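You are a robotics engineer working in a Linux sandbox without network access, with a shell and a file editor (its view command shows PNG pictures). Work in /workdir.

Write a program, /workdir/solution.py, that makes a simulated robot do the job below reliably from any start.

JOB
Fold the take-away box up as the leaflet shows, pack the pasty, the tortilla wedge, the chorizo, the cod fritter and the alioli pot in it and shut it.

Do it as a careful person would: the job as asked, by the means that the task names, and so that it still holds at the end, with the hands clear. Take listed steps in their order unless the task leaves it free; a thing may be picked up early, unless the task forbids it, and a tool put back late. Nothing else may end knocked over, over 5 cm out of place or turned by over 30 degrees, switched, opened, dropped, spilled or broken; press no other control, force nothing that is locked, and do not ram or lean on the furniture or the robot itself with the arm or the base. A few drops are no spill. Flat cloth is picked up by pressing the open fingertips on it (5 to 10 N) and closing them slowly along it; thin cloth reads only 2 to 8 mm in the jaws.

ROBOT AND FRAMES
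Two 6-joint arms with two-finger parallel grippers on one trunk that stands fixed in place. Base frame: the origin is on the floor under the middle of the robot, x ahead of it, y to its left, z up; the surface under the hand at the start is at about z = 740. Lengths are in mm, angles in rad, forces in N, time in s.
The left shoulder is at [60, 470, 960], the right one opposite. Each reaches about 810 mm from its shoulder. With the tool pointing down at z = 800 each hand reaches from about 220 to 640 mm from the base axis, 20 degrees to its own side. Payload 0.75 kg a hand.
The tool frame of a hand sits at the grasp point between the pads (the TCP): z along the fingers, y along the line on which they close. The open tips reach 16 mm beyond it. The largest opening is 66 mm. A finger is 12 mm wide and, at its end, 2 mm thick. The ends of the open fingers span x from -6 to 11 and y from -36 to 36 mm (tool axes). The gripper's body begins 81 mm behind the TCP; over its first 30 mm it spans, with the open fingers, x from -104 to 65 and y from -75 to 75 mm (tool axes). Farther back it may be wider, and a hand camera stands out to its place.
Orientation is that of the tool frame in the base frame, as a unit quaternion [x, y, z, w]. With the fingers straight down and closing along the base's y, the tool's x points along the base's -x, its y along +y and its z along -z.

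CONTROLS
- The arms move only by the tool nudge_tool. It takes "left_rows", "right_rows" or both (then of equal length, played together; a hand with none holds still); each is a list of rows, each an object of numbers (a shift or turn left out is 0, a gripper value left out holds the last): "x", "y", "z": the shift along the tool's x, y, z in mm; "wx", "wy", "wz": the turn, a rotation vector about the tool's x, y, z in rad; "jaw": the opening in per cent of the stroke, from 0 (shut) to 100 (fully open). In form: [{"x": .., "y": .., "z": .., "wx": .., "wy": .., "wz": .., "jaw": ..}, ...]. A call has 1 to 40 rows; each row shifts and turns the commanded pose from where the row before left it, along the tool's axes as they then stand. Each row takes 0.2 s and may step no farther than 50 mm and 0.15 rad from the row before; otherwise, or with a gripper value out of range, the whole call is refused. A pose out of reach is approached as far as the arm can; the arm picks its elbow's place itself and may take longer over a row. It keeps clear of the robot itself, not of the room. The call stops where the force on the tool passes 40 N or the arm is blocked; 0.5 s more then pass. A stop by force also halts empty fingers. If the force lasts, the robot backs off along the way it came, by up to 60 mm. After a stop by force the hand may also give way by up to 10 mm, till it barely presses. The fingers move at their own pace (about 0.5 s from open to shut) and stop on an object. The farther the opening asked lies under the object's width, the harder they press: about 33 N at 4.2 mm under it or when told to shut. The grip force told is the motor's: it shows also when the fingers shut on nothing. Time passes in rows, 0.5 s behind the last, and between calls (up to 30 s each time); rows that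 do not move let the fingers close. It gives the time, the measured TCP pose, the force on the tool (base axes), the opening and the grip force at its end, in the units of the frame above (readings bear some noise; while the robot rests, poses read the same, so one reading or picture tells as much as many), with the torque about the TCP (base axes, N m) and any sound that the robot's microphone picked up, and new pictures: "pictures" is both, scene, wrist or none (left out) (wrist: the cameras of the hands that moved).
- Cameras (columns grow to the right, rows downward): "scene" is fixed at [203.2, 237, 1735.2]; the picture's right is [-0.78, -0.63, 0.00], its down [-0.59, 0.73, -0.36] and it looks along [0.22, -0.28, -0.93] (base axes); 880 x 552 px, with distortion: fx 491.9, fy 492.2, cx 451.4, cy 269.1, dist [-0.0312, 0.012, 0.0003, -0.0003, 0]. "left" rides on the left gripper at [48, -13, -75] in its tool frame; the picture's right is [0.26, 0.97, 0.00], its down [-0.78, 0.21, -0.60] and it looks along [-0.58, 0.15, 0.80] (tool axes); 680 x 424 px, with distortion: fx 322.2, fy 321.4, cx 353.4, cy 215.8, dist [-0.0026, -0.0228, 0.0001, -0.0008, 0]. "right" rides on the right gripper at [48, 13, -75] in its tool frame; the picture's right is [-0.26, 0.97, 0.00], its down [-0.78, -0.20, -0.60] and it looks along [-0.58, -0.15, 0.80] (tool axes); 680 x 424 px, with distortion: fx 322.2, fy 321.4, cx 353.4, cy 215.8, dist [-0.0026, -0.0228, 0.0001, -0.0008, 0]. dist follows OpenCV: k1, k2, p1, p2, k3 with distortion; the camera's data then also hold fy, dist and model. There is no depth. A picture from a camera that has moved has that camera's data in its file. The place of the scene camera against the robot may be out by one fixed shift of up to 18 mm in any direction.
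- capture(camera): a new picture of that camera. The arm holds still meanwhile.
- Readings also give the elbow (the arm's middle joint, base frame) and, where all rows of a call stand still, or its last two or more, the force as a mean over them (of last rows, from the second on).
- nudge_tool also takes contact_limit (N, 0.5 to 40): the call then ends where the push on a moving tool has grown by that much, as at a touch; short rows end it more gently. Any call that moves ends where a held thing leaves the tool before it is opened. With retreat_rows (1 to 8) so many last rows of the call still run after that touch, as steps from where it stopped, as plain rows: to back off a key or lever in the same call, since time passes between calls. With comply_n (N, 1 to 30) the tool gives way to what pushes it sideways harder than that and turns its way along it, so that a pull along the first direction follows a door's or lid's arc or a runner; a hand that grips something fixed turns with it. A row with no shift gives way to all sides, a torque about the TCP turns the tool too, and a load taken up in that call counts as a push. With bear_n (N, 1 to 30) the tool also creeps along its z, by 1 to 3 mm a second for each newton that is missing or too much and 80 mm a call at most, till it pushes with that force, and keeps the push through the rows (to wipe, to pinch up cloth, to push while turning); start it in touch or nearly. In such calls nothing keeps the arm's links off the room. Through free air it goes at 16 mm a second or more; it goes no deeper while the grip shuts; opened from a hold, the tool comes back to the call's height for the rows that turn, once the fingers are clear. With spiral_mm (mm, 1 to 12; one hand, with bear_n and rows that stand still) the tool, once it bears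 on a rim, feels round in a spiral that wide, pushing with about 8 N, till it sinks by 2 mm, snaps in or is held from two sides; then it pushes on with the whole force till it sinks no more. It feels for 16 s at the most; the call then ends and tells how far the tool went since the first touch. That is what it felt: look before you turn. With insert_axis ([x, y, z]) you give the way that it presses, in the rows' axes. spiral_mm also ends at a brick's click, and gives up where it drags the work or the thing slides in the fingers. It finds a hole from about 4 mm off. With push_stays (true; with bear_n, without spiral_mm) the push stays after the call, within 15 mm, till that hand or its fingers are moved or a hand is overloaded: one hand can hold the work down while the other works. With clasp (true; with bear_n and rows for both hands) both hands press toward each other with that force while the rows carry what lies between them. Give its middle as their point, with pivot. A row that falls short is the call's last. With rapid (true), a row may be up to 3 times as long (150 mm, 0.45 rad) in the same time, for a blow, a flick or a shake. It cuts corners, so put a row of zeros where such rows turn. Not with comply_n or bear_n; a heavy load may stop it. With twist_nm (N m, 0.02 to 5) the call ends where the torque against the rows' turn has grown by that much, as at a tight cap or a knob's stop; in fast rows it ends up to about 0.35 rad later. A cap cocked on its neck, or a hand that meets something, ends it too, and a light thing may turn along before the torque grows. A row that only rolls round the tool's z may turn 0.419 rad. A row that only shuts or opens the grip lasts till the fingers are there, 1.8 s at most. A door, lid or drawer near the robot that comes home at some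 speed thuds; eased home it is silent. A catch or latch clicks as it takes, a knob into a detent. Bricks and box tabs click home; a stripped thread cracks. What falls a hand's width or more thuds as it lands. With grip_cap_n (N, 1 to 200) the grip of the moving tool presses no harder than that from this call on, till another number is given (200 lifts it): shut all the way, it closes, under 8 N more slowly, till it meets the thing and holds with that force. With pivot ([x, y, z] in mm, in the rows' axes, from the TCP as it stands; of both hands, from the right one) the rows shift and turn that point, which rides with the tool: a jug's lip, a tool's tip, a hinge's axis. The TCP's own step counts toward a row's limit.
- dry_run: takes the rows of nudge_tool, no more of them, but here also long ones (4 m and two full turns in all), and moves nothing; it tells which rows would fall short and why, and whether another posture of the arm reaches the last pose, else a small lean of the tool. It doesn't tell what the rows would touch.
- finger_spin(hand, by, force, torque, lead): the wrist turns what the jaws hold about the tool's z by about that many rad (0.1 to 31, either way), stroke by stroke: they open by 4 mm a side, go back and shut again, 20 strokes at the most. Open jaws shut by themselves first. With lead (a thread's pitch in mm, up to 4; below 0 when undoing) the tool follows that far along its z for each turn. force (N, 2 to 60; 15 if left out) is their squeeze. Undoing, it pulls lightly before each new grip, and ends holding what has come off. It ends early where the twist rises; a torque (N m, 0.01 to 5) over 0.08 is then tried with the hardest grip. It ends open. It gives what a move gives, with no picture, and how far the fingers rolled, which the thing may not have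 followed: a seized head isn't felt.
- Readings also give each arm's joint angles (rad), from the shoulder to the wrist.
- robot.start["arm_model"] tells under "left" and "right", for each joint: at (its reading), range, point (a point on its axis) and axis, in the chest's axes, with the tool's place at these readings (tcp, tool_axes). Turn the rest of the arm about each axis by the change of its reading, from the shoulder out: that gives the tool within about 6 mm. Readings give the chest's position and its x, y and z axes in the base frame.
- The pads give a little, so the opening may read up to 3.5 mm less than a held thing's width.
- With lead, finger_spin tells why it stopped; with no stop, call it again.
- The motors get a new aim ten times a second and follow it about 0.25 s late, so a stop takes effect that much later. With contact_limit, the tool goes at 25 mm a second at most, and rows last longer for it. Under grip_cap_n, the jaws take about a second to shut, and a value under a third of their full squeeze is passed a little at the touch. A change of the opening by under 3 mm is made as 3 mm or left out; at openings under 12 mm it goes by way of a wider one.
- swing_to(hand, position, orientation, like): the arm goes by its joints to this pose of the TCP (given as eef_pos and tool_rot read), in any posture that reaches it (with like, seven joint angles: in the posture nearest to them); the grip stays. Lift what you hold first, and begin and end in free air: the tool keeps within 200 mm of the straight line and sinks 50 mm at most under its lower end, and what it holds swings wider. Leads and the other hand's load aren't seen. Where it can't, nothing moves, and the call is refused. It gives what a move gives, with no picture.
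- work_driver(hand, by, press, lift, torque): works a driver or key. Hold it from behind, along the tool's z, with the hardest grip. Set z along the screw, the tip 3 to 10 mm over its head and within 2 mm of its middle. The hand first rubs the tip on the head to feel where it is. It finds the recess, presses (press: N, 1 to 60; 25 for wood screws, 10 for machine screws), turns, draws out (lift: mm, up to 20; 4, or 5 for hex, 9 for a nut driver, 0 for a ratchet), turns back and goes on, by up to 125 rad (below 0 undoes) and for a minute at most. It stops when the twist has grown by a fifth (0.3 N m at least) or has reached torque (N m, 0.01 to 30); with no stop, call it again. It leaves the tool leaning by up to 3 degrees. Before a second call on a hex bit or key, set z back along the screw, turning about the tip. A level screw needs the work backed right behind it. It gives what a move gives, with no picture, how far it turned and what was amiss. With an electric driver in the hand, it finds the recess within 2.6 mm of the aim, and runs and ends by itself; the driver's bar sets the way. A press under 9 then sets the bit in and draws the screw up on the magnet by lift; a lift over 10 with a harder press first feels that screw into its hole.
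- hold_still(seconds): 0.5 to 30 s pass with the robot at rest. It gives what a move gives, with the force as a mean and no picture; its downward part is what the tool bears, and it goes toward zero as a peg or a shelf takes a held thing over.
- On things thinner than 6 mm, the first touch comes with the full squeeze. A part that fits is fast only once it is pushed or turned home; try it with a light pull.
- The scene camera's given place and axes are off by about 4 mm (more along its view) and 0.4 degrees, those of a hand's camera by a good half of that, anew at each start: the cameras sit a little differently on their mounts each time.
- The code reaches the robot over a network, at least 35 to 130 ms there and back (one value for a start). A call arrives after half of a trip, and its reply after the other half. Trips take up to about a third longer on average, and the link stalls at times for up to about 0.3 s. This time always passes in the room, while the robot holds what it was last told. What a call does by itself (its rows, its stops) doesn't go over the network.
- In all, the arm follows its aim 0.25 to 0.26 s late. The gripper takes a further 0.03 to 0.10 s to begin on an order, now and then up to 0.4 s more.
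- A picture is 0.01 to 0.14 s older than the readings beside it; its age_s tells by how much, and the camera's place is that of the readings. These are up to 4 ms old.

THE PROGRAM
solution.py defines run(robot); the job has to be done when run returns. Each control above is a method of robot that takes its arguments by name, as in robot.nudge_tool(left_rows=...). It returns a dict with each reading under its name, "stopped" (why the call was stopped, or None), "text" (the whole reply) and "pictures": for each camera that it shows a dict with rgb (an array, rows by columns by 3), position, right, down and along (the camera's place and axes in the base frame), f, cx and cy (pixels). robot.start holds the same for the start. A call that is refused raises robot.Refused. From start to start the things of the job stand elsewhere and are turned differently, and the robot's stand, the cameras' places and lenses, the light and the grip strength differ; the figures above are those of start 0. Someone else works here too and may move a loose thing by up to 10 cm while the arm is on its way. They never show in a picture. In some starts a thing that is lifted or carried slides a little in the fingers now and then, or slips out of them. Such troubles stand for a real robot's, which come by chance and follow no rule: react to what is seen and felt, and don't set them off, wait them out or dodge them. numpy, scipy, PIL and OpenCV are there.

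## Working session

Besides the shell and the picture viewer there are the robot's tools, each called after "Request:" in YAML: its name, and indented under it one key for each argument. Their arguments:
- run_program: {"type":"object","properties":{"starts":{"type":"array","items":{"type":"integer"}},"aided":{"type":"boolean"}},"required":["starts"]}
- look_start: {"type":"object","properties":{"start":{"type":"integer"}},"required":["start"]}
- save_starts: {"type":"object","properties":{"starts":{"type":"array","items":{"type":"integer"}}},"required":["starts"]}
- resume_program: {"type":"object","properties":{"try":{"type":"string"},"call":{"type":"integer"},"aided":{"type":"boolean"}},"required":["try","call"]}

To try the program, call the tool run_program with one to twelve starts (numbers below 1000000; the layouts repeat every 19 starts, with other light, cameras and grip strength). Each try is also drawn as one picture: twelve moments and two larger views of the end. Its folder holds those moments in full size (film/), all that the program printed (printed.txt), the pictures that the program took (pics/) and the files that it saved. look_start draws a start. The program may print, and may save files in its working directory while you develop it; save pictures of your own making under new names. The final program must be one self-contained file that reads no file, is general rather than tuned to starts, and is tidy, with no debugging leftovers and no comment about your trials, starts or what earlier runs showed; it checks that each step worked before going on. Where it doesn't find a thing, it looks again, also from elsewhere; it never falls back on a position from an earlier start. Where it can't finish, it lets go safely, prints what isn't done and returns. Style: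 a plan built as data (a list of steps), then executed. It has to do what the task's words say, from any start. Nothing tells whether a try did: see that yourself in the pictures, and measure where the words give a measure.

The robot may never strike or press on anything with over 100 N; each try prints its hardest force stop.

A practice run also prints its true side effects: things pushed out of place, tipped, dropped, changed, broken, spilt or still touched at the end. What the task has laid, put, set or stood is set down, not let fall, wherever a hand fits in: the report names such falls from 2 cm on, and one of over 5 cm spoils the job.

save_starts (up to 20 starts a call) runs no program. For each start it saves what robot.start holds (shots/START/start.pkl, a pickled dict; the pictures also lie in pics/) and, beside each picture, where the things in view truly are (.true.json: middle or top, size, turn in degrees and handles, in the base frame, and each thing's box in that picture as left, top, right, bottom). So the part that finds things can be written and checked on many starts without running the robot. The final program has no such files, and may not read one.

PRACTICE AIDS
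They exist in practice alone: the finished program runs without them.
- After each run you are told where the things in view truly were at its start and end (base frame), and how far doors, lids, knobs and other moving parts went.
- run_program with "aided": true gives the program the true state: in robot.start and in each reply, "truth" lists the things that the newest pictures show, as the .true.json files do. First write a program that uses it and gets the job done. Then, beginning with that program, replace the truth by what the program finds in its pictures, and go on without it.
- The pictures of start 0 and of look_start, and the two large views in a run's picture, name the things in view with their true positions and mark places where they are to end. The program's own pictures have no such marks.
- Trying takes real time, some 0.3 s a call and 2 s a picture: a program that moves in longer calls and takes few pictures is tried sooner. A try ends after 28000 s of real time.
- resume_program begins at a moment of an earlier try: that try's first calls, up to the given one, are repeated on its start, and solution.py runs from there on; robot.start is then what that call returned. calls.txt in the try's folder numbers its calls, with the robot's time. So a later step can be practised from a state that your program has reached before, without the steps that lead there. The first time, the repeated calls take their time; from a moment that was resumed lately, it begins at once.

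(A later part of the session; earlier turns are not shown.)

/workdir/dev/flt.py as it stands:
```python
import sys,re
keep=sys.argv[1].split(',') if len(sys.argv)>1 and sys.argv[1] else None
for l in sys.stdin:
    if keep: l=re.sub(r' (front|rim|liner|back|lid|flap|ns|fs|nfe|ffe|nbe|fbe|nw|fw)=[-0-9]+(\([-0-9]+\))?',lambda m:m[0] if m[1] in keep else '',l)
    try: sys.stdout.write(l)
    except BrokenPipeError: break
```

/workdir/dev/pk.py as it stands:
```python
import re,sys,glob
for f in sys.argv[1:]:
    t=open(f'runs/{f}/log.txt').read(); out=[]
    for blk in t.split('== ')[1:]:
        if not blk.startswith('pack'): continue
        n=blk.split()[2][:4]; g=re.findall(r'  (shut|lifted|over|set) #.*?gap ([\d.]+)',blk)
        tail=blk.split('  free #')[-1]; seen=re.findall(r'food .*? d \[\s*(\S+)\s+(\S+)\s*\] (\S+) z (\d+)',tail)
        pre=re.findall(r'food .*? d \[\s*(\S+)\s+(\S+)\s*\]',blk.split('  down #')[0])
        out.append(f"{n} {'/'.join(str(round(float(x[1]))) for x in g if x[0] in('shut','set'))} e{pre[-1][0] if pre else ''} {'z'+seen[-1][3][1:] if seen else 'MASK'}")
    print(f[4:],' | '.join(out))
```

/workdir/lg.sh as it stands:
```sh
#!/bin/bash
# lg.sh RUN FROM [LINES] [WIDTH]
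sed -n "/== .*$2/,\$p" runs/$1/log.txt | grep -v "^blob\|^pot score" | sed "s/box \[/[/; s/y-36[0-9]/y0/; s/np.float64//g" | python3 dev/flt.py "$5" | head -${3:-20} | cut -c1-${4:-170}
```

Request:
run_program:
  starts: [15,42,44,45,46,49,52,55,56,58]
  aided: true

```text
start 15: the program ran to its end; ended at 1172 s after 427 calls; force stops 0; side effects: none; picture: runs/086_start15/film.png
truly, at the start (base frame, mm): take-away box middle [536.0, 232.0, 741.0], turned 171.0 degrees; pasty middle [378.0, -305.0, 754.0], turned -86.0 degrees; take-away box inside top [536.0, 230.0, 743.0], turned 171.0 degrees; tortilla wedge middle [440.0, -305.0, 757.0], turned -90.0 degrees; chorizo middle [502.0, -305.0, 756.0], turned -96.0 degrees; cod fritter middle [560.0, -305.0, 758.0], turned -82.0 degrees; alioli pot middle [622.0, -305.0, 759.0], turned -90.0 degrees; black order tray middle [500.0, -305.0, 746.0], turned -90.0 degrees; take-away box right back ear middle [398.0, 126.0, 741.0], turned to 0.0 degrees (shut 90.0, open 0.0); take-away box right lid wing middle [389.0, 1.0, 741.0], turned to 0.0 degrees (shut 90.0, open 0.0); take-away box lid flap middle [482.0, -127.0, 741.0], turned to 0.0 degrees (shut 90.0, open 0.0); take-away box lid middle [499.0, -12.0, 741.0], turned to 0.0 degrees (shut 90.0, open 0.0); take-away box back wall middle [517.0, 107.0, 741.0], turned to -0.0 degrees (shut 90.0, open 0.0); take-away box right side middle [417.0, 249.0, 741.0], turned to 0.0 degrees (shut 90.0, open 0.0); take-away box left lid wing middle [608.0, -32.0, 741.0], turned to 0.0 degrees (shut 90.0, open 0.0); take-away box left back ear middle [636.0, 90.0, 741.0], turned to 0.0 degrees (shut 90.0, open 0.0)
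truly, at the end (base frame, mm): take-away box middle [374.0, 13.0, 741.0], turned -2.0 degrees; take-away box inside top [374.0, 14.0, 743.0], turned -2.0 degrees; take-away box back wall middle [378.0, 115.0, 766.0], turned to 88.5 degrees (shut 90.0, open 0.0); take-away box lid middle [374.0, 19.0, 786.0], turned to 93.5 degrees (shut 90.0, open 0.0); black order tray middle [502.0, -304.0, 746.0], turned -90.0 degrees; take-away box left lid wing middle [283.0, 20.0, 767.0], turned to 90.2 degrees (shut 90.0, open 0.0); take-away box left side middle [278.0, 16.0, 766.0], turned to 89.5 degrees (shut 90.0, open 0.0); take-away box right lid wing middle [467.0, 13.0, 767.0], turned to 88.3 degrees (shut 90.0, open 0.0); take-away box right side middle [471.0, 9.0, 766.0], turned to 89.5 degrees (shut 90.0, open 0.0); take-away box wall top middle [370.0, -86.0, 790.0], turned to 81.3 degrees (shut 90.0, open 0.0); take-away box inner wall middle [371.0, -82.0, 767.0], turned to 97.7 degrees (shut 90.0, open 0.0); take-away box lid flap middle [371.0, -78.0, 763.0], turned to 86.5 degrees (shut 90.0, open 0.0); take-away box front wall middle [370.0, -89.0, 766.0], turned to 89.5 degrees (shut 90.0, open 0.0)
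truly, parts that move: take-away box right back ear turns from 90 (shut) to 0 (open) degrees: 0 at the start, -6.7 to 152 on the way, 89.5 at the end; take-away box right lid wing turns from 90 (shut) to 0 (open) degrees: 0 at the start, 0 to 162.9 on the way, 88.3 at the end; take-away box lid flap turns from 90 (shut) to 0 (open) degrees: 0 at the start, -8.9 to 135.7 on the way, 86.5 at the end; take-away box lid turns from 90 (shut) to 0 (open) degrees: 0 at the start, 0 to 93.5 on the way, 93.5 at the end; take-away box back wall turns from 90 (shut) to 0 (open) degrees: -0 at the start, -0.5 to 90.5 on the way, 88.5 at the end; take-away box right side turns from 90 (shut) to 0 (open) degrees: 0 at the start, 0 to 138.9 on the way, 89.5 at the end; take-away box left lid wing turns from 90 (shut) to 0 (open) degrees: 0 at the start, 0 to 157.7 on the way, 90.2 at the end; take-away box left back ear turns from 90 (shut) to 0 (open) degrees: 0 at the start, -1 to 148.4 on the way, 89.5 at the end
pack the alioli pot | the alioli pot is no longer there;
ALL DONE
real 2005 s

start 42: the program ran to its end; ended at 1365 s after 504 calls; force stops 0; side effects: tapas tray was pushed out of place; picture: runs/086_start42/film.png
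truly, at the start (base frame, mm): take-away box middle [473.0, 336.0, 741.0], turned 178.0 degrees; pasty middle [328.0, -205.0, 754.0], turned -86.0 degrees; take-away box inside top [473.0, 334.0, 743.0], turned 178.0 degrees; tortilla wedge middle [390.0, -205.0, 757.0], turned -90.0 degrees; chorizo middle [452.0, -205.0, 756.0], turned -96.0 degrees; cod fritter middle [510.0, -205.0, 758.0], turned -82.0 degrees; alioli pot middle [572.0, -205.0, 759.0], turned -90.0 degrees; take-away box right lid wing middle [351.0, 91.0, 741.0], turned to 0.0 degrees (shut 90.0, open 0.0); black order tray middle [450.0, -205.0, 746.0], turned -90.0 degrees; take-away box right back ear middle [347.0, 216.0, 741.0], turned to 0.0 degrees (shut 90.0, open 0.0); take-away box lid flap middle [457.0, -26.0, 741.0], turned to 0.0 degrees (shut 90.0, open 0.0); take-away box lid middle [462.0, 90.0, 741.0], turned to 0.0 degrees (shut 90.0, open 0.0); take-away box back wall middle [467.0, 210.0, 741.0], turned to -0.0 degrees (shut 90.0, open 0.0); take-away box right side middle [352.0, 341.0, 741.0], turned to 0.0 degrees (shut 90.0, open 0.0); take-away box left lid wing middle [573.0, 82.0, 741.0], turned to 0.0 degrees (shut 90.0, open 0.0); take-away box left back ear middle [588.0, 206.0, 741.0], turned to 0.0 degrees (shut 90.0, open 0.0)
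truly, at the end (base frame, mm): take-away box middle [368.0, -113.0, 741.0], turned -2.0 degrees; pasty middle [320.0, -145.0, 753.0], turned -92.0 degrees; tortilla wedge middle [412.0, -135.0, 756.0], turned -92.0 degrees; chorizo middle [365.0, -123.0, 755.0], turned -93.0 degrees; cod fritter middle [414.0, -58.0, 757.0], turned -96.0 degrees; take-away box lid flap middle [371.0, -35.0, 968.0], turned to 73.7 degrees (shut 90.0, open 0.0); take-away box left lid wing middle [279.0, -14.0, 871.0], turned to 90.6 degrees (shut 90.0, open 0.0); take-away box lid middle [372.0, 3.0, 872.0], turned to 53.9 degrees (shut 90.0, open 0.0); burger press plunger middle [610.0, -620.0, 1042.0], slid to -0.0 (shut 0.0, open 85.0); take-away box left back ear middle [301.0, -11.0, 766.0], turned to 85.8 degrees (shut 90.0, open 0.0); take-away box wall top middle [366.0, -212.0, 790.0], turned to 80.9 degrees (shut 90.0, open 0.0); take-away box back wall middle [372.0, 5.0, 759.0], turned to 47.0 degrees (shut 90.0, open 0.0); black order tray middle [455.0, -284.0, 746.0], turned -92.0 degrees; take-away box right back ear middle [441.0, -15.0, 766.0], turned to 85.8 degrees (shut 90.0, open 0.0); take-away box front wall middle [366.0, -215.0, 766.0], turned to 89.5 degrees (shut 90.0, open 0.0); take-away box left side middle [272.0, -111.0, 766.0], turned to 89.0 degrees (shut 90.0, open 0.0)
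truly, parts that move: take-away box right lid wing turns from 90 (shut) to 0 (open) degrees: 0 at the start, 0 to 157.3 on the way, 89.4 at the end; take-away box right back ear turns from 90 (shut) to 0 (open) degrees: 0 at the start, -7.8 to 149.4 on the way, 85.8 at the end; take-away box lid flap turns from 90 (shut) to 0 (open) degrees: 0 at the start, -9.6 to 139.9 on the way, 73.7 at the end; take-away box lid turns from 90 (shut) to 0 (open) degrees: 0 at the start, 0 to 88.4 on the way, 53.9 at the end; take-away box back wall turns from 90 (shut) to 0 (open) degrees: -0 at the start, -0.1 to 90.5 on the way, 47 at the end; take-away box right side turns from 90 (shut) to 0 (open) degrees: 0 at the start, 0 to 139.6 on the way, 89 at the end; take-away box left lid wing turns from 90 (shut) to 0 (open) degrees: 0 at the start, 0 to 159.4 on the way, 90.6 at the end; take-away box left back ear turns from 90 (shut) to 0 (open) degrees: 0 at the start, -0.9 to 147.2 on the way, 85.8 at the end
pack the cod fritter | the cod fritter is not in the hand;
shut the box | the back stands at 56 degrees; the back stands at 52 degrees; the box has been moved; the back stands at 50 degrees;
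GAVE UP
real 2202 s

start 44: the program ran to its end; ended at 1123 s after 404 calls; force stops 0; side effects: none; picture: runs/086_start44/film.png
truly, at the start (base frame, mm): take-away box middle [506.0, 285.0, 741.0], turned 178.0 degrees; pasty middle [378.0, -255.0, 754.0], turned -86.0 degrees; take-away box inside top [506.0, 284.0, 743.0], turned 178.0 degrees; tortilla wedge middle [440.0, -255.0, 757.0], turned -90.0 degrees; chorizo middle [502.0, -255.0, 756.0], turned -96.0 degrees; cod fritter middle [560.0, -255.0, 758.0], turned -82.0 degrees; alioli pot middle [622.0, -255.0, 759.0], turned -90.0 degrees; take-away box right lid wing middle [387.0, 40.0, 741.0], turned to 0.0 degrees (shut 90.0, open 0.0); take-away box right back ear middle [381.0, 164.0, 741.0], turned to 0.0 degrees (shut 90.0, open 0.0); take-away box lid middle [497.0, 39.0, 741.0], turned to 0.0 degrees (shut 90.0, open 0.0); take-away box right side middle [385.0, 289.0, 741.0], turned to 0.0 degrees (shut 90.0, open 0.0); take-away box back wall middle [502.0, 160.0, 741.0], turned to -0.0 degrees (shut 90.0, open 0.0); black order tray middle [500.0, -255.0, 746.0], turned -90.0 degrees; take-away box lid flap middle [494.0, -77.0, 741.0], turned to 0.0 degrees (shut 90.0, open 0.0)
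truly, at the end (base frame, mm): take-away box inside top [378.0, 18.0, 743.0], turned -3.0 degrees; take-away box lid middle [378.0, 24.0, 788.0], turned to 93.3 degrees (shut 90.0, open 0.0); take-away box back wall middle [383.0, 119.0, 766.0], turned to 87.4 degrees (shut 90.0, open 0.0); take-away box left lid wing middle [286.0, 25.0, 769.0], turned to 90.6 degrees (shut 90.0, open 0.0); black order tray middle [497.0, -255.0, 746.0], turned -90.0 degrees; take-away box left side middle [281.0, 22.0, 766.0], turned to 89.5 degrees (shut 90.0, open 0.0); take-away box right lid wing middle [470.0, 16.0, 769.0], turned to 88.2 degrees (shut 90.0, open 0.0); take-away box right side middle [474.0, 11.0, 766.0], turned to 89.5 degrees (shut 90.0, open 0.0); take-away box wall top middle [372.0, -82.0, 790.0], turned to 81.1 degrees (shut 90.0, open 0.0); take-away box lid flap middle [373.0, -74.0, 767.0], turned to 86.4 degrees (shut 90.0, open 0.0); take-away box inner wall middle [373.0, -78.0, 767.0], turned to 97.9 degrees (shut 90.0, open 0.0); take-away box front wall middle [372.0, -85.0, 766.0], turned to 89.5 degrees (shut 90.0, open 0.0)
truly, parts that move: take-away box right lid wing turns from 90 (shut) to 0 (open) degrees: 0 at the start, 0 to 158.3 on the way, 88.2 at the end; take-away box right back ear turns from 90 (shut) to 0 (open) degrees: 0 at the start, -6 to 154.2 on the way, 89.4 at the end; take-away box lid turns from 90 (shut) to 0 (open) degrees: 0 at the start, 0 to 93.3 on the way, 93.3 at the end; take-away box right side turns from 90 (shut) to 0 (open) degrees: 0 at the start, 0 to 138.5 on the way, 89.5 at the end; take-away box back wall turns from 90 (shut) to 0 (open) degrees: -0 at the start, -0.3 to 90.5 on the way, 87.4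 at the end; take-away box lid flap turns from 90 (shut) to 0 (open) degrees: 0 at the start, -9.5 to 135.7 on the way, 86.4 at the end; take-away box front wall turns from 90 (shut) to 0 (open) degrees: -0 at the start, -0 to 91.1 on the way, 89.5 at the end; take-away box wall top turns from 90 (shut) to 0 (open) degrees: -0 at the start, -0 to 118 on the way, 81.1 at the end
ALL DONE
real 1866 s

start 45: the program ran to its end; ended at 1199 s after 422 calls; force stops 0; side effects: none; picture: runs/086_start45/film.png
truly, at the start (base frame, mm): take-away box middle [505.0, 225.0, 741.0], turned 166.0 degrees; pasty middle [328.0, -305.0, 754.0], turned -86.0 degrees; take-away box inside top [504.0, 224.0, 743.0], turned 166.0 degrees; tortilla wedge middle [390.0, -305.0, 757.0], turned -90.0 degrees; chorizo middle [452.0, -305.0, 756.0], turned -96.0 degrees; cod fritter middle [510.0, -305.0, 758.0], turned -82.0 degrees; alioli pot middle [572.0, -305.0, 759.0], turned -90.0 degrees; black order tray middle [450.0, -305.0, 746.0], turned -90.0 degrees; take-away box lid flap middle [414.0, -125.0, 741.0], turned to 0.0 degrees (shut 90.0, open 0.0); take-away box right lid wing middle [335.0, 11.0, 741.0], turned to 0.0 degrees (shut 90.0, open 0.0); take-away box right back ear middle [357.0, 134.0, 741.0], turned to 0.0 degrees (shut 90.0, open 0.0); take-away box lid middle [443.0, -13.0, 741.0], turned to 0.0 degrees (shut 90.0, open 0.0); take-away box back wall middle [473.0, 104.0, 741.0], turned to -0.0 degrees (shut 90.0, open 0.0); take-away box right side middle [388.0, 255.0, 741.0], turned to 0.0 degrees (shut 90.0, open 0.0); take-away box left lid wing middle [550.0, -44.0, 741.0], turned to 0.0 degrees (shut 90.0, open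 0.0); take-away box left back ear middle [590.0, 74.0, 741.0], turned to 0.0 degrees (shut 90.0, open 0.0)
truly, at the end (base frame, mm): take-away box inside top [369.0, 19.0, 743.0], turned -2.0 degrees; black order tray middle [449.0, -305.0, 746.0], turned -90.0 degrees; take-away box back wall middle [372.0, 120.0, 766.0], turned to 88.5 degrees (shut 90.0, open 0.0); take-away box lid middle [369.0, 24.0, 786.0], turned to 93.4 degrees (shut 90.0, open 0.0); take-away box left lid wing middle [279.0, 24.0, 767.0], turned to 95.0 degrees (shut 90.0, open 0.0); take-away box left side middle [272.0, 21.0, 766.0], turned to 89.5 degrees (shut 90.0, open 0.0); take-away box right lid wing middle [459.0, 18.0, 767.0], turned to 94.4 degrees (shut 90.0, open 0.0); take-away box right side middle [465.0, 15.0, 766.0], turned to 89.5 degrees (shut 90.0, open 0.0); take-away box wall top middle [366.0, -81.0, 790.0], turned to 81.5 degrees (shut 90.0, open 0.0); take-away box inner wall middle [366.0, -77.0, 767.0], turned to 97.6 degrees (shut 90.0, open 0.0); take-away box lid flap middle [366.0, -73.0, 763.0], turned to 86.6 degrees (shut 90.0, open 0.0); take-away box front wall middle [366.0, -84.0, 766.0], turned to 89.5 degrees (shut 90.0, open 0.0); burger press plunger middle [610.0, -720.0, 1042.0], slid to -0.0 (shut 0.0, open 85.0)
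truly, parts that move: take-away box lid flap turns from 90 (shut) to 0 (open) degrees: 0 at the start, -9.5 to 136.6 on the way, 86.6 at the end; take-away box right lid wing turns from 90 (shut) to 0 (open) degrees: 0 at the start, -0.5 to 159.3 on the way, 94.4 at the end; take-away box right back ear turns from 90 (shut) to 0 (open) degrees: 0 at the start, -8.8 to 150.4 on the way, 89.5 at the end; take-away box lid turns from 90 (shut) to 0 (open) degrees: 0 at the start, 0 to 93.4 on the way, 93.4 at the end; take-away box back wall turns from 90 (shut) to 0 (open) degrees: -0 at the start, -0.8 to 90.5 on the way, 88.5 at the end; take-away box right side turns from 90 (shut) to 0 (open) degrees: 0 at the start, 0 to 140.1 on the way, 89.5 at the end; take-away box left lid wing turns from 90 (shut) to 0 (open) degrees: 0 at the start, 0 to 160.5 on the way, 95 at the end; take-away box left back ear turns from 90 (shut) to 0 (open) degrees: 0 at the start, -1 to 144.2 on the way, 89.5 at the end
ALL DONE
real 1956 s

start 46: the program ran to its end; ended at 1140 s after 408 calls; force stops 0; side effects: none; picture: runs/086_start46/film.png
truly, at the start (base frame, mm): take-away box middle [466.0, 279.0, 741.0], turned -174.0 degrees; pasty middle [278.0, -255.0, 754.0], turned -86.0 degrees; take-away box inside top [466.0, 277.0, 743.0], turned -174.0 degrees; tortilla wedge middle [340.0, -255.0, 757.0], turned -90.0 degrees; chorizo middle [402.0, -255.0, 756.0], turned -96.0 degrees; cod fritter middle [460.0, -255.0, 758.0], turned -82.0 degrees; alioli pot middle [522.0, -255.0, 759.0], turned -90.0 degrees; take-away box right back ear middle [359.0, 142.0, 741.0], turned to 0.0 degrees (shut 90.0, open 0.0); take-away box right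 lid wing middle [381.0, 19.0, 741.0], turned to 0.0 degrees (shut 90.0, open 0.0); black order tray middle [400.0, -255.0, 746.0], turned -90.0 degrees; take-away box back wall middle [479.0, 154.0, 741.0], turned to -0.0 degrees (shut 90.0, open 0.0); take-away box right side middle [346.0, 267.0, 741.0], turned to 0.0 degrees (shut 90.0, open 0.0); take-away box lid middle [491.0, 34.0, 741.0], turned to 0.0 degrees (shut 90.0, open 0.0); take-away box lid flap middle [503.0, -81.0, 741.0], turned to 0.0 degrees (shut 90.0, open 0.0); take-away box left back ear middle [599.0, 167.0, 741.0], turned to 0.0 degrees (shut 90.0, open 0.0); take-away box left lid wing middle [602.0, 42.0, 741.0], turned to 0.0 degrees (shut 90.0, open 0.0)
truly, at the end (base frame, mm): take-away box inside top [381.0, 23.0, 743.0], turned -1.0 degrees; take-away box back wall middle [383.0, 123.0, 766.0], turned to 88.6 degrees (shut 90.0, open 0.0); black order tray middle [401.0, -255.0, 746.0], turned -90.0 degrees; take-away box lid middle [381.0, 27.0, 786.0], turned to 93.3 degrees (shut 90.0, open 0.0); take-away box left lid wing middle [289.0, 27.0, 767.0], turned to 91.2 degrees (shut 90.0, open 0.0); burger press plunger middle [560.0, -670.0, 1042.0], slid to -0.0 (shut 0.0, open 85.0); take-away box left side middle [284.0, 23.0, 766.0], turned to 89.5 degrees (shut 90.0, open 0.0); take-away box right lid wing middle [471.0, 23.0, 767.0], turned to 94.5 degrees (shut 90.0, open 0.0); take-away box right side middle [477.0, 19.0, 766.0], turned to 89.5 degrees (shut 90.0, open 0.0); take-away box wall top middle [379.0, -77.0, 790.0], turned to 81.2 degrees (shut 90.0, open 0.0); take-away box inner wall middle [379.0, -73.0, 767.0], turned to 97.8 degrees (shut 90.0, open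 0.0); take-away box lid flap middle [379.0, -69.0, 763.0], turned to 86.6 degrees (shut 90.0, open 0.0); take-away box front wall middle [379.0, -81.0, 766.0], turned to 89.5 degrees (shut 90.0, open 0.0)
truly, parts that move: take-away box right back ear turns from 90 (shut) to 0 (open) degrees: 0 at the start, -6.4 to 151 on the way, 89.5 at the end; take-away box right lid wing turns from 90 (shut) to 0 (open) degrees: 0 at the start, 0 to 160.3 on the way, 94.5 at the end; take-away box back wall turns from 90 (shut) to 0 (open) degrees: -0 at the start, -0.5 to 90.5 on the way, 88.6 at the end; take-away box right side turns from 90 (shut) to 0 (open) degrees: 0 at the start, 0 to 138.7 on the way, 89.5 at the end; take-away box lid turns from 90 (shut) to 0 (open) degrees: 0 at the start, 0 to 93.4 on the way, 93.3 at the end; take-away box lid flap turns from 90 (shut) to 0 (open) degrees: 0 at the start, -9.9 to 136.4 on the way, 86.6 at the end; take-away box left back ear turns from 90 (shut) to 0 (open) degrees: 0 at the start, -0.9 to 145.4 on the way, 89.5 at the end; take-away box left lid wing turns from 90 (shut) to 0 (open) degrees: 0 at the start, 0 to 159.3 on the way, 91.2 at the end
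ALL DONE
real 1911 s

start 49: the program ran to its end; ended at 1118 s after 404 calls; force stops 0; side effects: none; picture: runs/086_start49/film.png
truly, at the start (base frame, mm): take-away box middle [477.0, 214.0, 741.0], turned 169.0 degrees; pasty middle [328.0, -305.0, 754.0], turned -86.0 degrees; take-away box inside top [476.0, 212.0, 743.0], turned 169.0 degrees; tortilla wedge middle [390.0, -305.0, 757.0], turned -90.0 degrees; chorizo middle [452.0, -305.0, 756.0], turned -96.0 degrees; cod fritter middle [510.0, -305.0, 758.0], turned -82.0 degrees; alioli pot middle [572.0, -305.0, 759.0], turned -90.0 degrees; take-away box right lid wing middle [320.0, -10.0, 741.0], turned to 0.0 degrees (shut 90.0, open 0.0); take-away box right back ear middle [334.0, 114.0, 741.0], turned to 0.0 degrees (shut 90.0, open 0.0); take-away box lid middle [429.0, -28.0, 741.0], turned to 0.0 degrees (shut 90.0, open 0.0); take-away box back wall middle [452.0, 90.0, 741.0], turned to -0.0 degrees (shut 90.0, open 0.0); black order tray middle [450.0, -305.0, 746.0], turned -90.0 degrees; take-away box right side middle [358.0, 237.0, 741.0], turned to 0.0 degrees (shut 90.0, open 0.0); take-away box lid flap middle [407.0, -142.0, 741.0], turned to 0.0 degrees (shut 90.0, open 0.0); take-away box left lid wing middle [537.0, -52.0, 741.0], turned to 0.0 degrees (shut 90.0, open 0.0); take-away box left back ear middle [571.0, 68.0, 741.0], turned to 0.0 degrees (shut 90.0, open 0.0)
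truly, at the end (base frame, mm): take-away box inside top [371.0, 21.0, 743.0], turned -3.0 degrees; black order tray middle [450.0, -305.0, 746.0], turned -90.0 degrees; take-away box back wall middle [376.0, 122.0, 766.0], turned to 89.0 degrees (shut 90.0, open 0.0); take-away box lid middle [371.0, 26.0, 786.0], turned to 93.0 degrees (shut 90.0, open 0.0); take-away box left lid wing middle [281.0, 28.0, 767.0], turned to 94.6 degrees (shut 90.0, open 0.0); take-away box left side middle [274.0, 25.0, 766.0], turned to 89.4 degrees (shut 90.0, open 0.0); take-away box right lid wing middle [462.0, 18.0, 767.0], turned to 93.5 degrees (shut 90.0, open 0.0); take-away box right side middle [467.0, 14.0, 766.0], turned to 89.4 degrees (shut 90.0, open 0.0); take-away box wall top middle [366.0, -79.0, 790.0], turned to 83.4 degrees (shut 90.0, open 0.0); take-away box inner wall middle [366.0, -75.0, 767.0], turned to 95.7 degrees (shut 90.0, open 0.0); take-away box lid flap middle [366.0, -71.0, 763.0], turned to 87.1 degrees (shut 90.0, open 0.0); take-away box front wall middle [365.0, -82.0, 766.0], turned to 89.4 degrees (shut 90.0, open 0.0); burger press plunger middle [610.0, -720.0, 1042.0], slid to -0.0 (shut 0.0, open 85.0)
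truly, parts that move: take-away box right lid wing turns from 90 (shut) to 0 (open) degrees: 0 at the start, -0.2 to 158.4 on the way, 93.5 at the end; take-away box right back ear turns from 90 (shut) to 0 (open) degrees: 0 at the start, -7.8 to 150.8 on the way, 89.5 at the end; take-away box lid turns from 90 (shut) to 0 (open) degrees: 0 at the start, 0 to 93 on the way, 93 at the end; take-away box back wall turns from 90 (shut) to 0 (open) degrees: -0 at the start, -0.1 to 90.5 on the way, 89 at the end; take-away box right side turns from 90 (shut) to 0 (open) degrees: 0 at the start, 0 to 139.6 on the way, 89.4 at the end; take-away box lid flap turns from 90 (shut) to 0 (open) degrees: 0 at the start, -9.9 to 136.7 on the way, 87.1 at the end; take-away box left lid wing turns from 90 (shut) to 0 (open) degrees: 0 at the start, 0 to 160.1 on the way, 94.6 at the end; take-away box left back ear turns from 90 (shut) to 0 (open) degrees: 0 at the start, -1 to 143.5 on the way, 89.5 at the end
ALL DONE
real 1806 s

start 52: the program ran to its end; ended at 1138 s after 408 calls; force stops 0; side effects: none; picture: runs/086_start52/film.png
truly, at the start (base frame, mm): take-away box middle [438.0, 315.0, 741.0], turned 177.0 degrees; pasty middle [278.0, -205.0, 754.0], turned -86.0 degrees; take-away box inside top [438.0, 313.0, 743.0], turned 177.0 degrees; tortilla wedge middle [340.0, -205.0, 757.0], turned -90.0 degrees; chorizo middle [402.0, -205.0, 756.0], turned -96.0 degrees; cod fritter middle [460.0, -205.0, 758.0], turned -82.0 degrees; alioli pot middle [522.0, -205.0, 759.0], turned -90.0 degrees; black order tray middle [400.0, -205.0, 746.0], turned -90.0 degrees; take-away box right lid wing middle [313.0, 72.0, 741.0], turned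 to 0.0 degrees (shut 90.0, open 0.0); take-away box right back ear middle [311.0, 196.0, 741.0], turned to 0.0 degrees (shut 90.0, open 0.0); take-away box lid flap middle [418.0, -47.0, 741.0], turned to 0.0 degrees (shut 90.0, open 0.0); take-away box lid middle [424.0, 69.0, 741.0], turned to 0.0 degrees (shut 90.0, open 0.0); take-away box back wall middle [431.0, 189.0, 741.0], turned to -0.0 degrees (shut 90.0, open 0.0); take-away box right side middle [317.0, 321.0, 741.0], turned to 0.0 degrees (shut 90.0, open 0.0); take-away box left lid wing middle [535.0, 59.0, 741.0], turned to 0.0 degrees (shut 90.0, open 0.0); take-away box left back ear middle [551.0, 183.0, 741.0], turned to 0.0 degrees (shut 90.0, open 0.0)
truly, at the end (base frame, mm): take-away box inside top [370.0, 15.0, 743.0], turned -2.0 degrees; take-away box back wall middle [374.0, 115.0, 766.0], turned to 88.5 degrees (shut 90.0, open 0.0); take-away box lid middle [370.0, 19.0, 786.0], turned to 93.4 degrees (shut 90.0, open 0.0); take-away box left lid wing middle [279.0, 20.0, 767.0], turned to 91.7 degrees (shut 90.0, open 0.0); take-away box left side middle [273.0, 17.0, 766.0], turned to 89.5 degrees (shut 90.0, open 0.0); black order tray middle [400.0, -205.0, 746.0], turned -90.0 degrees; take-away box right lid wing middle [462.0, 13.0, 767.0], turned to 90.0 degrees (shut 90.0, open 0.0); take-away box right side middle [467.0, 9.0, 766.0], turned to 89.5 degrees (shut 90.0, open 0.0); take-away box wall top middle [366.0, -86.0, 790.0], turned to 82.0 degrees (shut 90.0, open 0.0); take-away box inner wall middle [366.0, -82.0, 767.0], turned to 97.1 degrees (shut 90.0, open 0.0); take-away box lid flap middle [366.0, -78.0, 763.0], turned to 86.6 degrees (shut 90.0, open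 0.0); take-away box front wall middle [366.0, -89.0, 766.0], turned to 89.5 degrees (shut 90.0, open 0.0); mince ball middle [535.0, -789.0, 893.0], turned -90.0 degrees; box leaflet middle [708.0, 146.0, 873.0], turned -100.0 degrees; side plate middle [555.0, -815.0, 874.0], turned -90.0 degrees
truly, parts that move: take-away box right lid wing turns from 90 (shut) to 0 (open) degrees: 0 at the start, -0.2 to 172 on the way, 90 at the end; take-away box right back ear turns from 90 (shut) to 0 (open) degrees: 0 at the start, -7 to 145.4 on the way, 89.5 at the end; take-away box lid flap turns from 90 (shut) to 0 (open) degrees: 0 at the start, -10.4 to 135.9 on the way, 86.6 at the end; take-away box lid turns from 90 (shut) to 0 (open) degrees: 0 at the start, 0 to 93.4 on the way, 93.4 at the end; take-away box back wall turns from 90 (shut) to 0 (open) degrees: -0 at the start, -0.2 to 90.5 on the way, 88.5 at the end; take-away box right side turns from 90 (shut) to 0 (open) degrees: 0 at the start, 0 to 139.2 on the way, 89.5 at the end; take-away box left lid wing turns from 90 (shut) to 0 (open) degrees: 0 at the start, 0 to 160.3 on the way, 91.7 at the end; take-away box left back ear turns from 90 (shut) to 0 (open) degrees: 0 at the start, -0.9 to 144.9 on the way, 89.5 at the end
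ALL DONE
real 1910 s

start 55: the program ran to its end; ended at 1159 s after 411 calls; force stops 0; side effects: none; picture: runs/086_start55/film.png
truly, at the start (base frame, mm): take-away box middle [506.0, 209.0, 741.0], turned -179.0 degrees; pasty middle [328.0, -305.0, 754.0], turned -86.0 degrees; take-away box inside top [506.0, 208.0, 743.0], turned -179.0 degrees; tortilla wedge middle [390.0, -305.0, 757.0], turned -90.0 degrees; chorizo middle [452.0, -305.0, 756.0], turned -96.0 degrees; cod fritter middle [510.0, -305.0, 758.0], turned -82.0 degrees; alioli pot middle [572.0, -305.0, 759.0], turned -90.0 degrees; black order tray middle [450.0, -305.0, 746.0], turned -90.0 degrees; take-away box right back ear middle [387.0, 83.0, 741.0], turned to 0.0 degrees (shut 90.0, open 0.0); take-away box lid flap middle [511.0, -153.0, 741.0], turned to 0.0 degrees (shut 90.0, open 0.0); take-away box right side middle [386.0, 208.0, 741.0], turned to 0.0 degrees (shut 90.0, open 0.0); take-away box right lid wing middle [399.0, -41.0, 741.0], turned to 0.0 degrees (shut 90.0, open 0.0); take-away box back wall middle [508.0, 84.0, 741.0], turned to -0.0 degrees (shut 90.0, open 0.0); take-away box lid middle [509.0, -37.0, 741.0], turned to 0.0 degrees (shut 90.0, open 0.0); take-away box right front ear middle [384.0, 335.0, 741.0], turned to -0.0 degrees (shut 90.0, open 0.0); take-away box left back ear middle [628.0, 86.0, 741.0], turned to 0.0 degrees (shut 90.0, open 0.0)
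truly, at the end (base frame, mm): take-away box middle [369.0, 15.0, 741.0], turned -3.0 degrees; black order tray middle [450.0, -305.0, 746.0], turned -90.0 degrees; take-away box lid middle [369.0, 22.0, 790.0], turned to 92.4 degrees (shut 90.0, open 0.0); take-away box back wall middle [374.0, 118.0, 766.0], turned to 87.4 degrees (shut 90.0, open 0.0); take-away box left lid wing middle [279.0, 23.0, 771.0], turned to 96.0 degrees (shut 90.0, open 0.0); take-away box left side middle [272.0, 20.0, 766.0], turned to 89.4 degrees (shut 90.0, open 0.0); take-away box right lid wing middle [460.0, 14.0, 771.0], turned to 93.5 degrees (shut 90.0, open 0.0); take-away box right side middle [465.0, 10.0, 766.0], turned to 89.4 degrees (shut 90.0, open 0.0); take-away box wall top middle [364.0, -83.0, 790.0], turned to 81.8 degrees (shut 90.0, open 0.0); take-away box lid flap middle [364.0, -75.0, 770.0], turned to 87.2 degrees (shut 90.0, open 0.0); take-away box inner wall middle [364.0, -80.0, 767.0], turned to 97.2 degrees (shut 90.0, open 0.0); take-away box front wall middle [364.0, -87.0, 766.0], turned to 89.5 degrees (shut 90.0, open 0.0)
truly, parts that move: take-away box right back ear turns from 90 (shut) to 0 (open) degrees: 0 at the start, -8.8 to 149.6 on the way, 89.4 at the end; take-away box lid flap turns from 90 (shut) to 0 (open) degrees: 0 at the start, -10.5 to 135.8 on the way, 87.2 at the end; take-away box right side turns from 90 (shut) to 0 (open) degrees: 0 at the start, 0 to 140.1 on the way, 89.4 at the end; take-away box right lid wing turns from 90 (shut) to 0 (open) degrees: 0 at the start, -0.2 to 157.8 on the way, 93.5 at the end; take-away box back wall turns from 90 (shut) to 0 (open) degrees: -0 at the start, -0.5 to 90.5 on the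 way, 87.4 at the end; take-away box lid turns from 90 (shut) to 0 (open) degrees: 0 at the start, 0 to 92.4 on the way, 92.4 at the end; take-away box right front ear turns from 90 (shut) to 0 (open) degrees: -0 at the start, -8.5 to 155.2 on the way, 89.6 at the end; take-away box left back ear turns from 90 (shut) to 0 (open) degrees: 0 at the start, -1 to 145.7 on the way, 89.4 at the end
ALL DONE
real 1935 s

start 56: the program ran to its end; ended at 1183 s after 413 calls; force stops 0; side effects: none; picture: runs/086_start56/film.png
truly, at the start (base frame, mm): take-away box middle [491.0, 247.0, 741.0], turned -178.0 degrees; pasty middle [328.0, -255.0, 754.0], turned -86.0 degrees; take-away box inside top [491.0, 246.0, 743.0], turned -178.0 degrees; tortilla wedge middle [390.0, -255.0, 757.0], turned -90.0 degrees; chorizo middle [452.0, -255.0, 756.0], turned -96.0 degrees; cod fritter middle [510.0, -255.0, 758.0], turned -82.0 degrees; alioli pot middle [572.0, -255.0, 759.0], turned -90.0 degrees; black order tray middle [450.0, -255.0, 746.0], turned -90.0 degrees; take-away box right back ear middle [374.0, 119.0, 741.0], turned to 0.0 degrees (shut 90.0, open 0.0); take-away box right lid wing middle [387.0, -5.0, 741.0], turned to 0.0 degrees (shut 90.0, open 0.0); take-away box back wall middle [495.0, 122.0, 741.0], turned to -0.0 degrees (shut 90.0, open 0.0); take-away box right side middle [370.0, 244.0, 741.0], turned to 0.0 degrees (shut 90.0, open 0.0); take-away box lid middle [498.0, 1.0, 741.0], turned to 0.0 degrees (shut 90.0, open 0.0); take-away box lid flap middle [501.0, -115.0, 741.0], turned to 0.0 degrees (shut 90.0, open 0.0); take-away box left back ear middle [615.0, 126.0, 741.0], turned to 0.0 degrees (shut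 90.0, open 0.0); take-away box left lid wing middle [609.0, 1.0, 741.0], turned to 0.0 degrees (shut 90.0, open 0.0)
truly, at the end (base frame, mm): take-away box middle [371.0, 10.0, 741.0], turned -3.0 degrees; take-away box inside top [372.0, 12.0, 743.0], turned -3.0 degrees; take-away box lid middle [372.0, 17.0, 789.0], turned to 92.8 degrees (shut 90.0, open 0.0); take-away box back wall middle [378.0, 113.0, 766.0], turned to 87.4 degrees (shut 90.0, open 0.0); black order tray middle [449.0, -255.0, 746.0], turned -90.0 degrees; take-away box left lid wing middle [282.0, 19.0, 770.0], turned to 95.1 degrees (shut 90.0, open 0.0); take-away box left side middle [275.0, 16.0, 766.0], turned to 89.5 degrees (shut 90.0, open 0.0); take-away box right lid wing middle [464.0, 8.0, 770.0], turned to 89.8 degrees (shut 90.0, open 0.0); take-away box right side middle [468.0, 4.0, 766.0], turned to 89.5 degrees (shut 90.0, open 0.0); take-away box wall top middle [365.0, -88.0, 790.0], turned to 82.0 degrees (shut 90.0, open 0.0); take-away box lid flap middle [366.0, -80.0, 769.0], turned to 86.8 degrees (shut 90.0, open 0.0); take-away box inner wall middle [366.0, -84.0, 767.0], turned to 97.1 degrees (shut 90.0, open 0.0); take-away box front wall middle [365.0, -92.0, 766.0], turned to 89.5 degrees (shut 90.0, open 0.0)
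truly, parts that move: take-away box right back ear turns from 90 (shut) to 0 (open) degrees: 0 at the start, -7.1 to 151.6 on the way, 89.4 at the end; take-away box right lid wing turns from 90 (shut) to 0 (open) degrees: 0 at the start, 0 to 156.4 on the way, 89.8 at the end; take-away box back wall turns from 90 (shut) to 0 (open) degrees: -0 at the start, -1 to 90.5 on the way, 87.4 at the end; take-away box right side turns from 90 (shut) to 0 (open) degrees: 0 at the start, 0 to 139.3 on the way, 89.5 at the end; take-away box lid turns from 90 (shut) to 0 (open) degrees: 0 at the start, 0 to 92.8 on the way, 92.8 at the end; take-away box lid flap turns from 90 (shut) to 0 (open) degrees: 0 at the start, -9 to 136 on the way, 86.8 at the end; take-away box left back ear turns from 90 (shut) to 0 (open) degrees: 0 at the start, -1 to 148.7 on the way, 89.4 at the end; take-away box left lid wing turns from 90 (shut) to 0 (open) degrees: 0 at the start, 0 to 161.5 on the way, 95.1 at the end
ALL DONE
real 1922 s

start 58: the program ran to its end; ended at 1141 s after 403 calls; force stops 0; side effects: none; picture: runs/086_start58/film.png
truly, at the start (base frame, mm): take-away box middle [506.0, 265.0, 741.0], turned 179.0 degrees; pasty middle [378.0, -255.0, 754.0], turned -86.0 degrees; take-away box inside top [506.0, 263.0, 743.0], turned 179.0 degrees; tortilla wedge middle [440.0, -255.0, 757.0], turned -90.0 degrees; chorizo middle [502.0, -255.0, 756.0], turned -96.0 degrees; cod fritter middle [560.0, -255.0, 758.0], turned -82.0 degrees; alioli pot middle [622.0, -255.0, 759.0], turned -90.0 degrees; take-away box right back ear middle [383.0, 142.0, 741.0], turned to 0.0 degrees (shut 90.0, open 0.0); black order tray middle [500.0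, -255.0, 746.0], turned -90.0 degrees; take-away box right lid wing middle [391.0, 17.0, 741.0], turned to 0.0 degrees (shut 90.0, open 0.0); take-away box right side middle [385.0, 267.0, 741.0], turned to 0.0 degrees (shut 90.0, open 0.0); take-away box back wall middle [504.0, 139.0, 741.0], turned to -0.0 degrees (shut 90.0, open 0.0); take-away box lid middle [502.0, 19.0, 741.0], turned to 0.0 degrees (shut 90.0, open 0.0); take-away box lid flap middle [500.0, -97.0, 741.0], turned to 0.0 degrees (shut 90.0, open 0.0); take-away box right front ear middle [388.0, 394.0, 741.0], turned to -0.0 degrees (shut 90.0, open 0.0); take-away box left back ear middle [624.0, 138.0, 741.0], turned to 0.0 degrees (shut 90.0, open 0.0)
truly, at the end (base frame, mm): take-away box middle [380.0, 15.0, 741.0], turned -2.0 degrees; take-away box inside top [380.0, 16.0, 743.0], turned -2.0 degrees; take-away box back wall middle [384.0, 117.0, 766.0], turned to 87.4 degrees (shut 90.0, open 0.0); take-away box lid middle [380.0, 22.0, 789.0], turned to 92.8 degrees (shut 90.0, open 0.0); take-away box left lid wing middle [290.0, 22.0, 770.0], turned to 95.3 degrees (shut 90.0, open 0.0); take-away box left side middle [283.0, 19.0, 766.0], turned to 89.4 degrees (shut 90.0, open 0.0); black order tray middle [500.0, -255.0, 746.0], turned -90.0 degrees; take-away box right lid wing middle [470.0, 15.0, 770.0], turned to 94.9 degrees (shut 90.0, open 0.0); take-away box right side middle [476.0, 11.0, 766.0], turned to 89.4 degrees (shut 90.0, open 0.0); take-away box wall top middle [376.0, -84.0, 790.0], turned to 83.9 degrees (shut 90.0, open 0.0); take-away box lid flap middle [376.0, -75.0, 769.0], turned to 86.9 degrees (shut 90.0, open 0.0); take-away box inner wall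 middle [376.0, -80.0, 767.0], turned to 95.2 degrees (shut 90.0, open 0.0); take-away box front wall middle [376.0, -87.0, 766.0], turned to 89.4 degrees (shut 90.0, open 0.0)
truly, parts that move: take-away box right back ear turns from 90 (shut) to 0 (open) degrees: 0 at the start, -8.6 to 147.1 on the way, 89.4 at the end; take-away box right lid wing turns from 90 (shut) to 0 (open) degrees: 0 at the start, 0 to 160.5 on the way, 94.9 at the end; take-away box right side turns from 90 (shut) to 0 (open) degrees: 0 at the start, 0 to 140 on the way, 89.4 at the end; take-away box back wall turns from 90 (shut) to 0 (open) degrees: -0 at the start, -0.2 to 90.5 on the way, 87.4 at the end; take-away box lid turns from 90 (shut) to 0 (open) degrees: 0 at the start, 0 to 93.2 on the way, 92.8 at the end; take-away box lid flap turns from 90 (shut) to 0 (open) degrees: 0 at the start, -10.3 to 136.3 on the way, 86.9 at the end; take-away box right front ear turns from 90 (shut) to 0 (open) degrees: -0 at the start, -8.2 to 155.1 on the way, 89.6 at the end; take-away box left back ear turns from 90 (shut) to 0 (open) degrees: 0 at the start, -0.9 to 144 on the way, 89.4 at the end
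ALL DONE
real 1881 s
```

```bash
cd /workdir; ./lg.sh 086_start42 "shut the box" 52 175 back,lid,flap,nbe,fbe,nw,fw | sed 's/ y-18[0-9] t0//; s/ gf [0-9]*//'; python3 dev/pk.py $(cd runs; ls -d 086_*)
```

```text
== shut the box #385 t=1114 real=1810
  approach 268/0
  stop #389 [374, 24, 741] flap=78 | gap 0.0 F [-5 -4  4] err [1 1 1]
  under #391 [374, 24, 741] flap=78 lid=22 nw=90 | gap 29.9 F [ 3  6 10] err [ 8 12  7]
  ((3.8876137486699487), (21.203748731933874), 175, 10, 30, 0, 0, 0) #392 [374, 24, 741] flap=78 lid=22 nw=90 fw=92 | gap 29.9 F [ 5  2 -8] err [-1 -1 -3]
  (30, 36, 150, 10, 30, 1, 0, 1) #393 [374, 24, 741] lid=43 flap=78 nw=90 fw=92 | gap 29.9 F [ 5  1 -6] err [-2  0 -5]
  (34, 37, 70, 16, 24, 2, 0, 2) #394 [374, 23, 741] lid=48 back=27 nw=90 fw=92 | gap 24.0 F [-5  3  4] err [-2  0 -4]
  (45, 36, 15, 29, 24, 3, 0, 3) #395 [374, 21, 741] back=39 lid=41 nbe=85 fbe=84 | gap 23.6 F [-5  6  4] err [-1  4 -6]
  (68, 34, 12, 32, 28, 5, 0, 2) #396 [374, 21, 741] back=66 nbe=88 fbe=88 lid=38 | gap 27.4 F [-2  4 -5] err [-1  3 -6]
  (91, 33, 12, 32, 33, 7, 0, 1) #397 [374, 21, 741] back=90 nbe=90 fbe=90 lid=42 | gap 33.7 F [-7  9 10] err [-1  2 -4]
  (91, 35, 45, 34, 66.0, 7, 0, 0) #398 [374, 20, 741] back=90 nbe=90 fbe=90 lid=43 | gap 65.5 F [ 0  3 -6] err [-4  0 -7]
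  (91, 52, 45, 45, 66.0, 6, 0, 2) #399 [374, 20, 741] back=90 nbe=90 fbe=90 flap=78 | gap 65.7 F [-1  2 -3] err [-4  1 -7]
  (91, 66, 45, 54, 66.0, 6, 0, 1) #400 [374, 20, 741] back=90 flap=78 nbe=90 fbe=90 | gap 65.6 F [-1  2 -4] err [-3  2 -6]
  astride #401 [374, 20, 741] back=90 flap=78 nbe=90 fbe=90 | gap 58.9 F [ 1 -2  5] err [-3  2 -6]
  (66, 76, 0, 10, 0, 0) #405 [374, 21, 741] back=90 flap=78 nbe=90 fbe=90 lid=77 | gap 63.4 F [ 8 13 -2] err [0 2 2]
  (70, 76, 0, 4, 1, 0) #406 [374, 21, 741] back=90 flap=78 nbe=90 fbe=90 lid=77 | gap 60.4 F [ 8 11 -2] err [1 0 0]
  (72, 110, 0, 0, 2, 5) #407 [374, 22, 741] back=86 flap=73 fbe=89 nbe=89 lid=83 | gap 43.7 F [7 2 1] err [ 4 -2  4]
  (78, 110, 0, 0, 2, 5) #408 [375, 23, 741] back=86 flap=72 fbe=89 nbe=89 lid=83 | gap 42.8 F [ -2 -10  28] err [16  0 24]
  (81.5, 106, 0, 0, 2, 5) #409 [375, 23, 741] back=86 flap=71 fbe=89 nbe=89 lid=83 | gap 43.6 F [ 6 -6 34] err [30  1 35]
  open #410 [370, 23, 741] back=90 flap=65 nbe=90 fbe=90 lid=82 | gap 65.7 F [-6 -7  2] err [-1  2 -1]
  (85, 4) #411 [370, 23, 741] back=90 flap=52 nbe=90 fbe=90 lid=85 | gap 65.7 F [2 1 6] err [-1  1 -1]
  (90, 4) #412 [370, 23, 741] back=90 flap=15 nbe=90 fbe=90 lid=88 | gap 65.1 F [-2 -1 14] err [-1  2  5]
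  (90, 14) #413 [370, 23, 741] back=90 flap=16 nbe=90 fbe=90 lid=88 | gap 65.1 F [ 1  3 23] err [-1  2  4]
  off #414 [370, 23, 741] flap=16 lid=88 back=90 nw=90 | gap 58.6 F [ 6 -4 -5] err [-1  0 -4]
  off #415 [370, 23, 741] flap=39 back=84 lid=67 nbe=89 fbe=89 | gap 65.6 F [ 1  2 -6] err [1 2 4]
scan back 8 6472;scan lid 104 -12212;scan flap 32 2693;  look #418 135/154 [374.1  20.9] 177.6 d [ 4.1 -2.1] 0.6 back=-9(54) lid=119(55) flap=32(39) fbe=91(87) nbe=90 nw=88(90
scan back 24 5834;scan lid 64 -1348;scan flap 32 9624;  look #418 218/1 [374.3  24.3] 177.5 d [4.3 1.3] 0.5 back=56(54) lid=53(55) flap=42(39) fbe=91(87) nbe=90 nw=90(90) fw=8
TROUBLE the back stands at 56 degrees
scan back 56 -31;scan lid 56 -464;scan flap 40 -18;  look #430 234/2 [374.4  24.1] 177.4 d [4.4 1.1] 0.4 back=55(54) lid=53(55) flap=44(39) fbe=91(87) nbe=90 nw=90(90) fw=88(9
  approach 149/18
  (66, 76, 0, 10, 0, 0) #435 [366, -49, 741] back=39 lid=60 fbe=85 flap=109 nw=90 fw=91 | gap 65.6 F [7 9 3] err [0 3 9]
  (70, 76, 0, 4, 1, 0) #436 [366, -49, 741] back=33 lid=72 fbe=84 flap=106 nw=90 fw=91 | gap 60.6 F [6 9 1] err [0 2 5]
  (72, 110, 0, 0, 2, 5) #437 [366, -49, 741] back=37 lid=73 fbe=84 flap=91 nw=90 fw=91 | gap 42.7 F [ 7  7 -1] err [-2  4  4]
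  (78, 110, 0, 0, 2, 5) #438 [366, -49, 741] back=38 lid=77 fbe=89 flap=100 nw=90 | gap 42.7 F [2 0 7] err [-2  5  5]
  (81.5, 106, 0, 0, 2, 5) #439 [366, -49, 741] back=40 lid=76 fbe=90 flap=111 | gap 45.6 F [1 0 4] err [-3  5  3]
  open #440 [366, -49, 741] back=48 lid=54 fbe=86 | gap 65.7 F [-7 -8  1] err [-1  0 -1]
  (85, 4) #441 [366, -49, 741] back=48 lid=54 fbe=86 | gap 65.7 F [1 1 3] err [-2 -1 -4]
  (90, 4) #442 [366, -49, 741] back=48 lid=54 fbe=86 | gap 65.7 F [0 2 3] err [-3 -1 -4]
  (90, 14) #443 [366, -49, 741] back=48 lid=54 fbe=86 | gap 65.7 F [ 0 -1  3] err [ -6  -6 -15]
  off #444 [366, -49, 741] lid=54 fbe=86 back=48 | gap 58.6 F [ 7 -4 -5] err [-2 -1 -3]
  off #445 [366, -49, 741] lid=54 flap=55 nw=90 fw=91 back=48 | gap 65.7 F [ 1  1 -5] err [1 2 3]
scan back 40 2231;scan lid 56 -1155;scan flap 56 -32;  look #448 215/0 [370.2 -46.3] 177.7 d [4.2 2.7] -0.3 back=52(48) lid=50(54) flap=58(55) fbe=91(86) nbe=90 nw=91(90) fw=8
TROUBLE the back stands at 52 degrees
scan back 48 -3204;scan lid 56 -2403;scan flap 56 0;  look #460 215/0 [370.7 -47.2] 177.7 d [4.7 1.8] -0.3 back=51(48) lid=51(54) flap=60(55) fbe=91(86) nbe=90 nw=91(90) fw=92
  approach 61/47
TROUBLE the box has been moved
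scan back 64 -2879;scan lid 48 -1047;scan flap 56 -8;  look #474 193/0 [370.4 -44.7] 177.6 d [4.4 4.3] -0.4 back=60(54) lid=49(56) flap=61(55) fbe=91(86) nbe=90 nw=91(90) fw=9
  approach 120/5
  (66, 76, 0, 10, 0, 0) #479 [370, -105, 741] back=40 flap=140 lid=75 fbe=85 nw=89 fw=91 | gap 65.2 F [ 2 -1  9] err [ 6 -3  6]
  (70, 76, 0, 4, 1, 0) #480 [369, -107, 741] back=40 flap=133 lid=76 fbe=91 nw=89 fw=91 | gap 58.5 F [6 5 3] err [5 1 9]
  (72, 110, 0, 0, 2, 5) #481 [368, -111, 741] back=45 fbe=86 lid=69 flap=94 fw=91 nw=89 | gap 42.4 F [7 6 0] err [-1  4  5]
  (78, 110, 0, 0, 2, 5) #482 [368, -112, 741] back=45 fbe=87 lid=71 flap=108 | gap 42.4 F [1 0 5] err [-1  5  4]
start15 past 38/38 e0.7 z53 | tort 33/33 e0.9 z56 | chor 26/26 e1.3 z55 | cod 34/34 e1.1 z57 | alio 45/45 e-0.6 z58
start42 past 38/38 e3. z53 | tort 32/32 e3.1 z56 | chor 26/26 e3.4 z55 | cod 0/35/35 e3. z57 | alio 44/44 e3.6 z58
start44 past 38/38 e3.4 z53 | tort 33/33 e2.9 z56 | chor 26/26 e3.7 z55 | cod 35/35 e3. z57 | alio 43/44 e2.5 z58
start45 past 38/38 e3.3 z53 | tort 32/32 e3.2 MASK | chor 26/26 e3.7 z55 | cod 32/33 e3.3 z57 | alio 43/43 e4.1 z58
start46 past 38/38 e-4.6 z53 | tort 32/32 e-4.8 z56 | chor 26/26 e-4.7 z55 | cod 32/32 e-4.6 z57 | alio 44/44 e-4.9 z58
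start49 past 38/38 e1.1 z53 | tort 30/30 e1.4 z56 | chor 26/26 e1.3 z55 | cod 34/34 e0.9 z57 | alio 44/44 e-0.1 z58
start52 past 38/38 e6.2 z53 | tort 32/32 e6.4 z56 | chor 26/26 e6.5 z55 | cod 33/33 e6.3 z57 | alio 44/44 e6.9 z58
start55 past 38/38 e7.5 z53 | tort 32/32 e7.8 z56 | chor 26/26 e8. z55 | cod 35/35 e7.7 z57 | alio 44/44 e7.7 z58
start56 past 38/38 e7.8 z53 | tort 32/32 e7.9 z56 | chor 26/26 e8.4 z55 | cod 32/32 e8. z57 | alio 44/44 e8.9 z58
start58 past 38/38 e-2.2 z53 | tort 32/32 e-2.2 z56 | chor 26/26 e-2. z55 | cod 32/32 e-2.3 z57 | alio 44/44 e-1.7 z58
```

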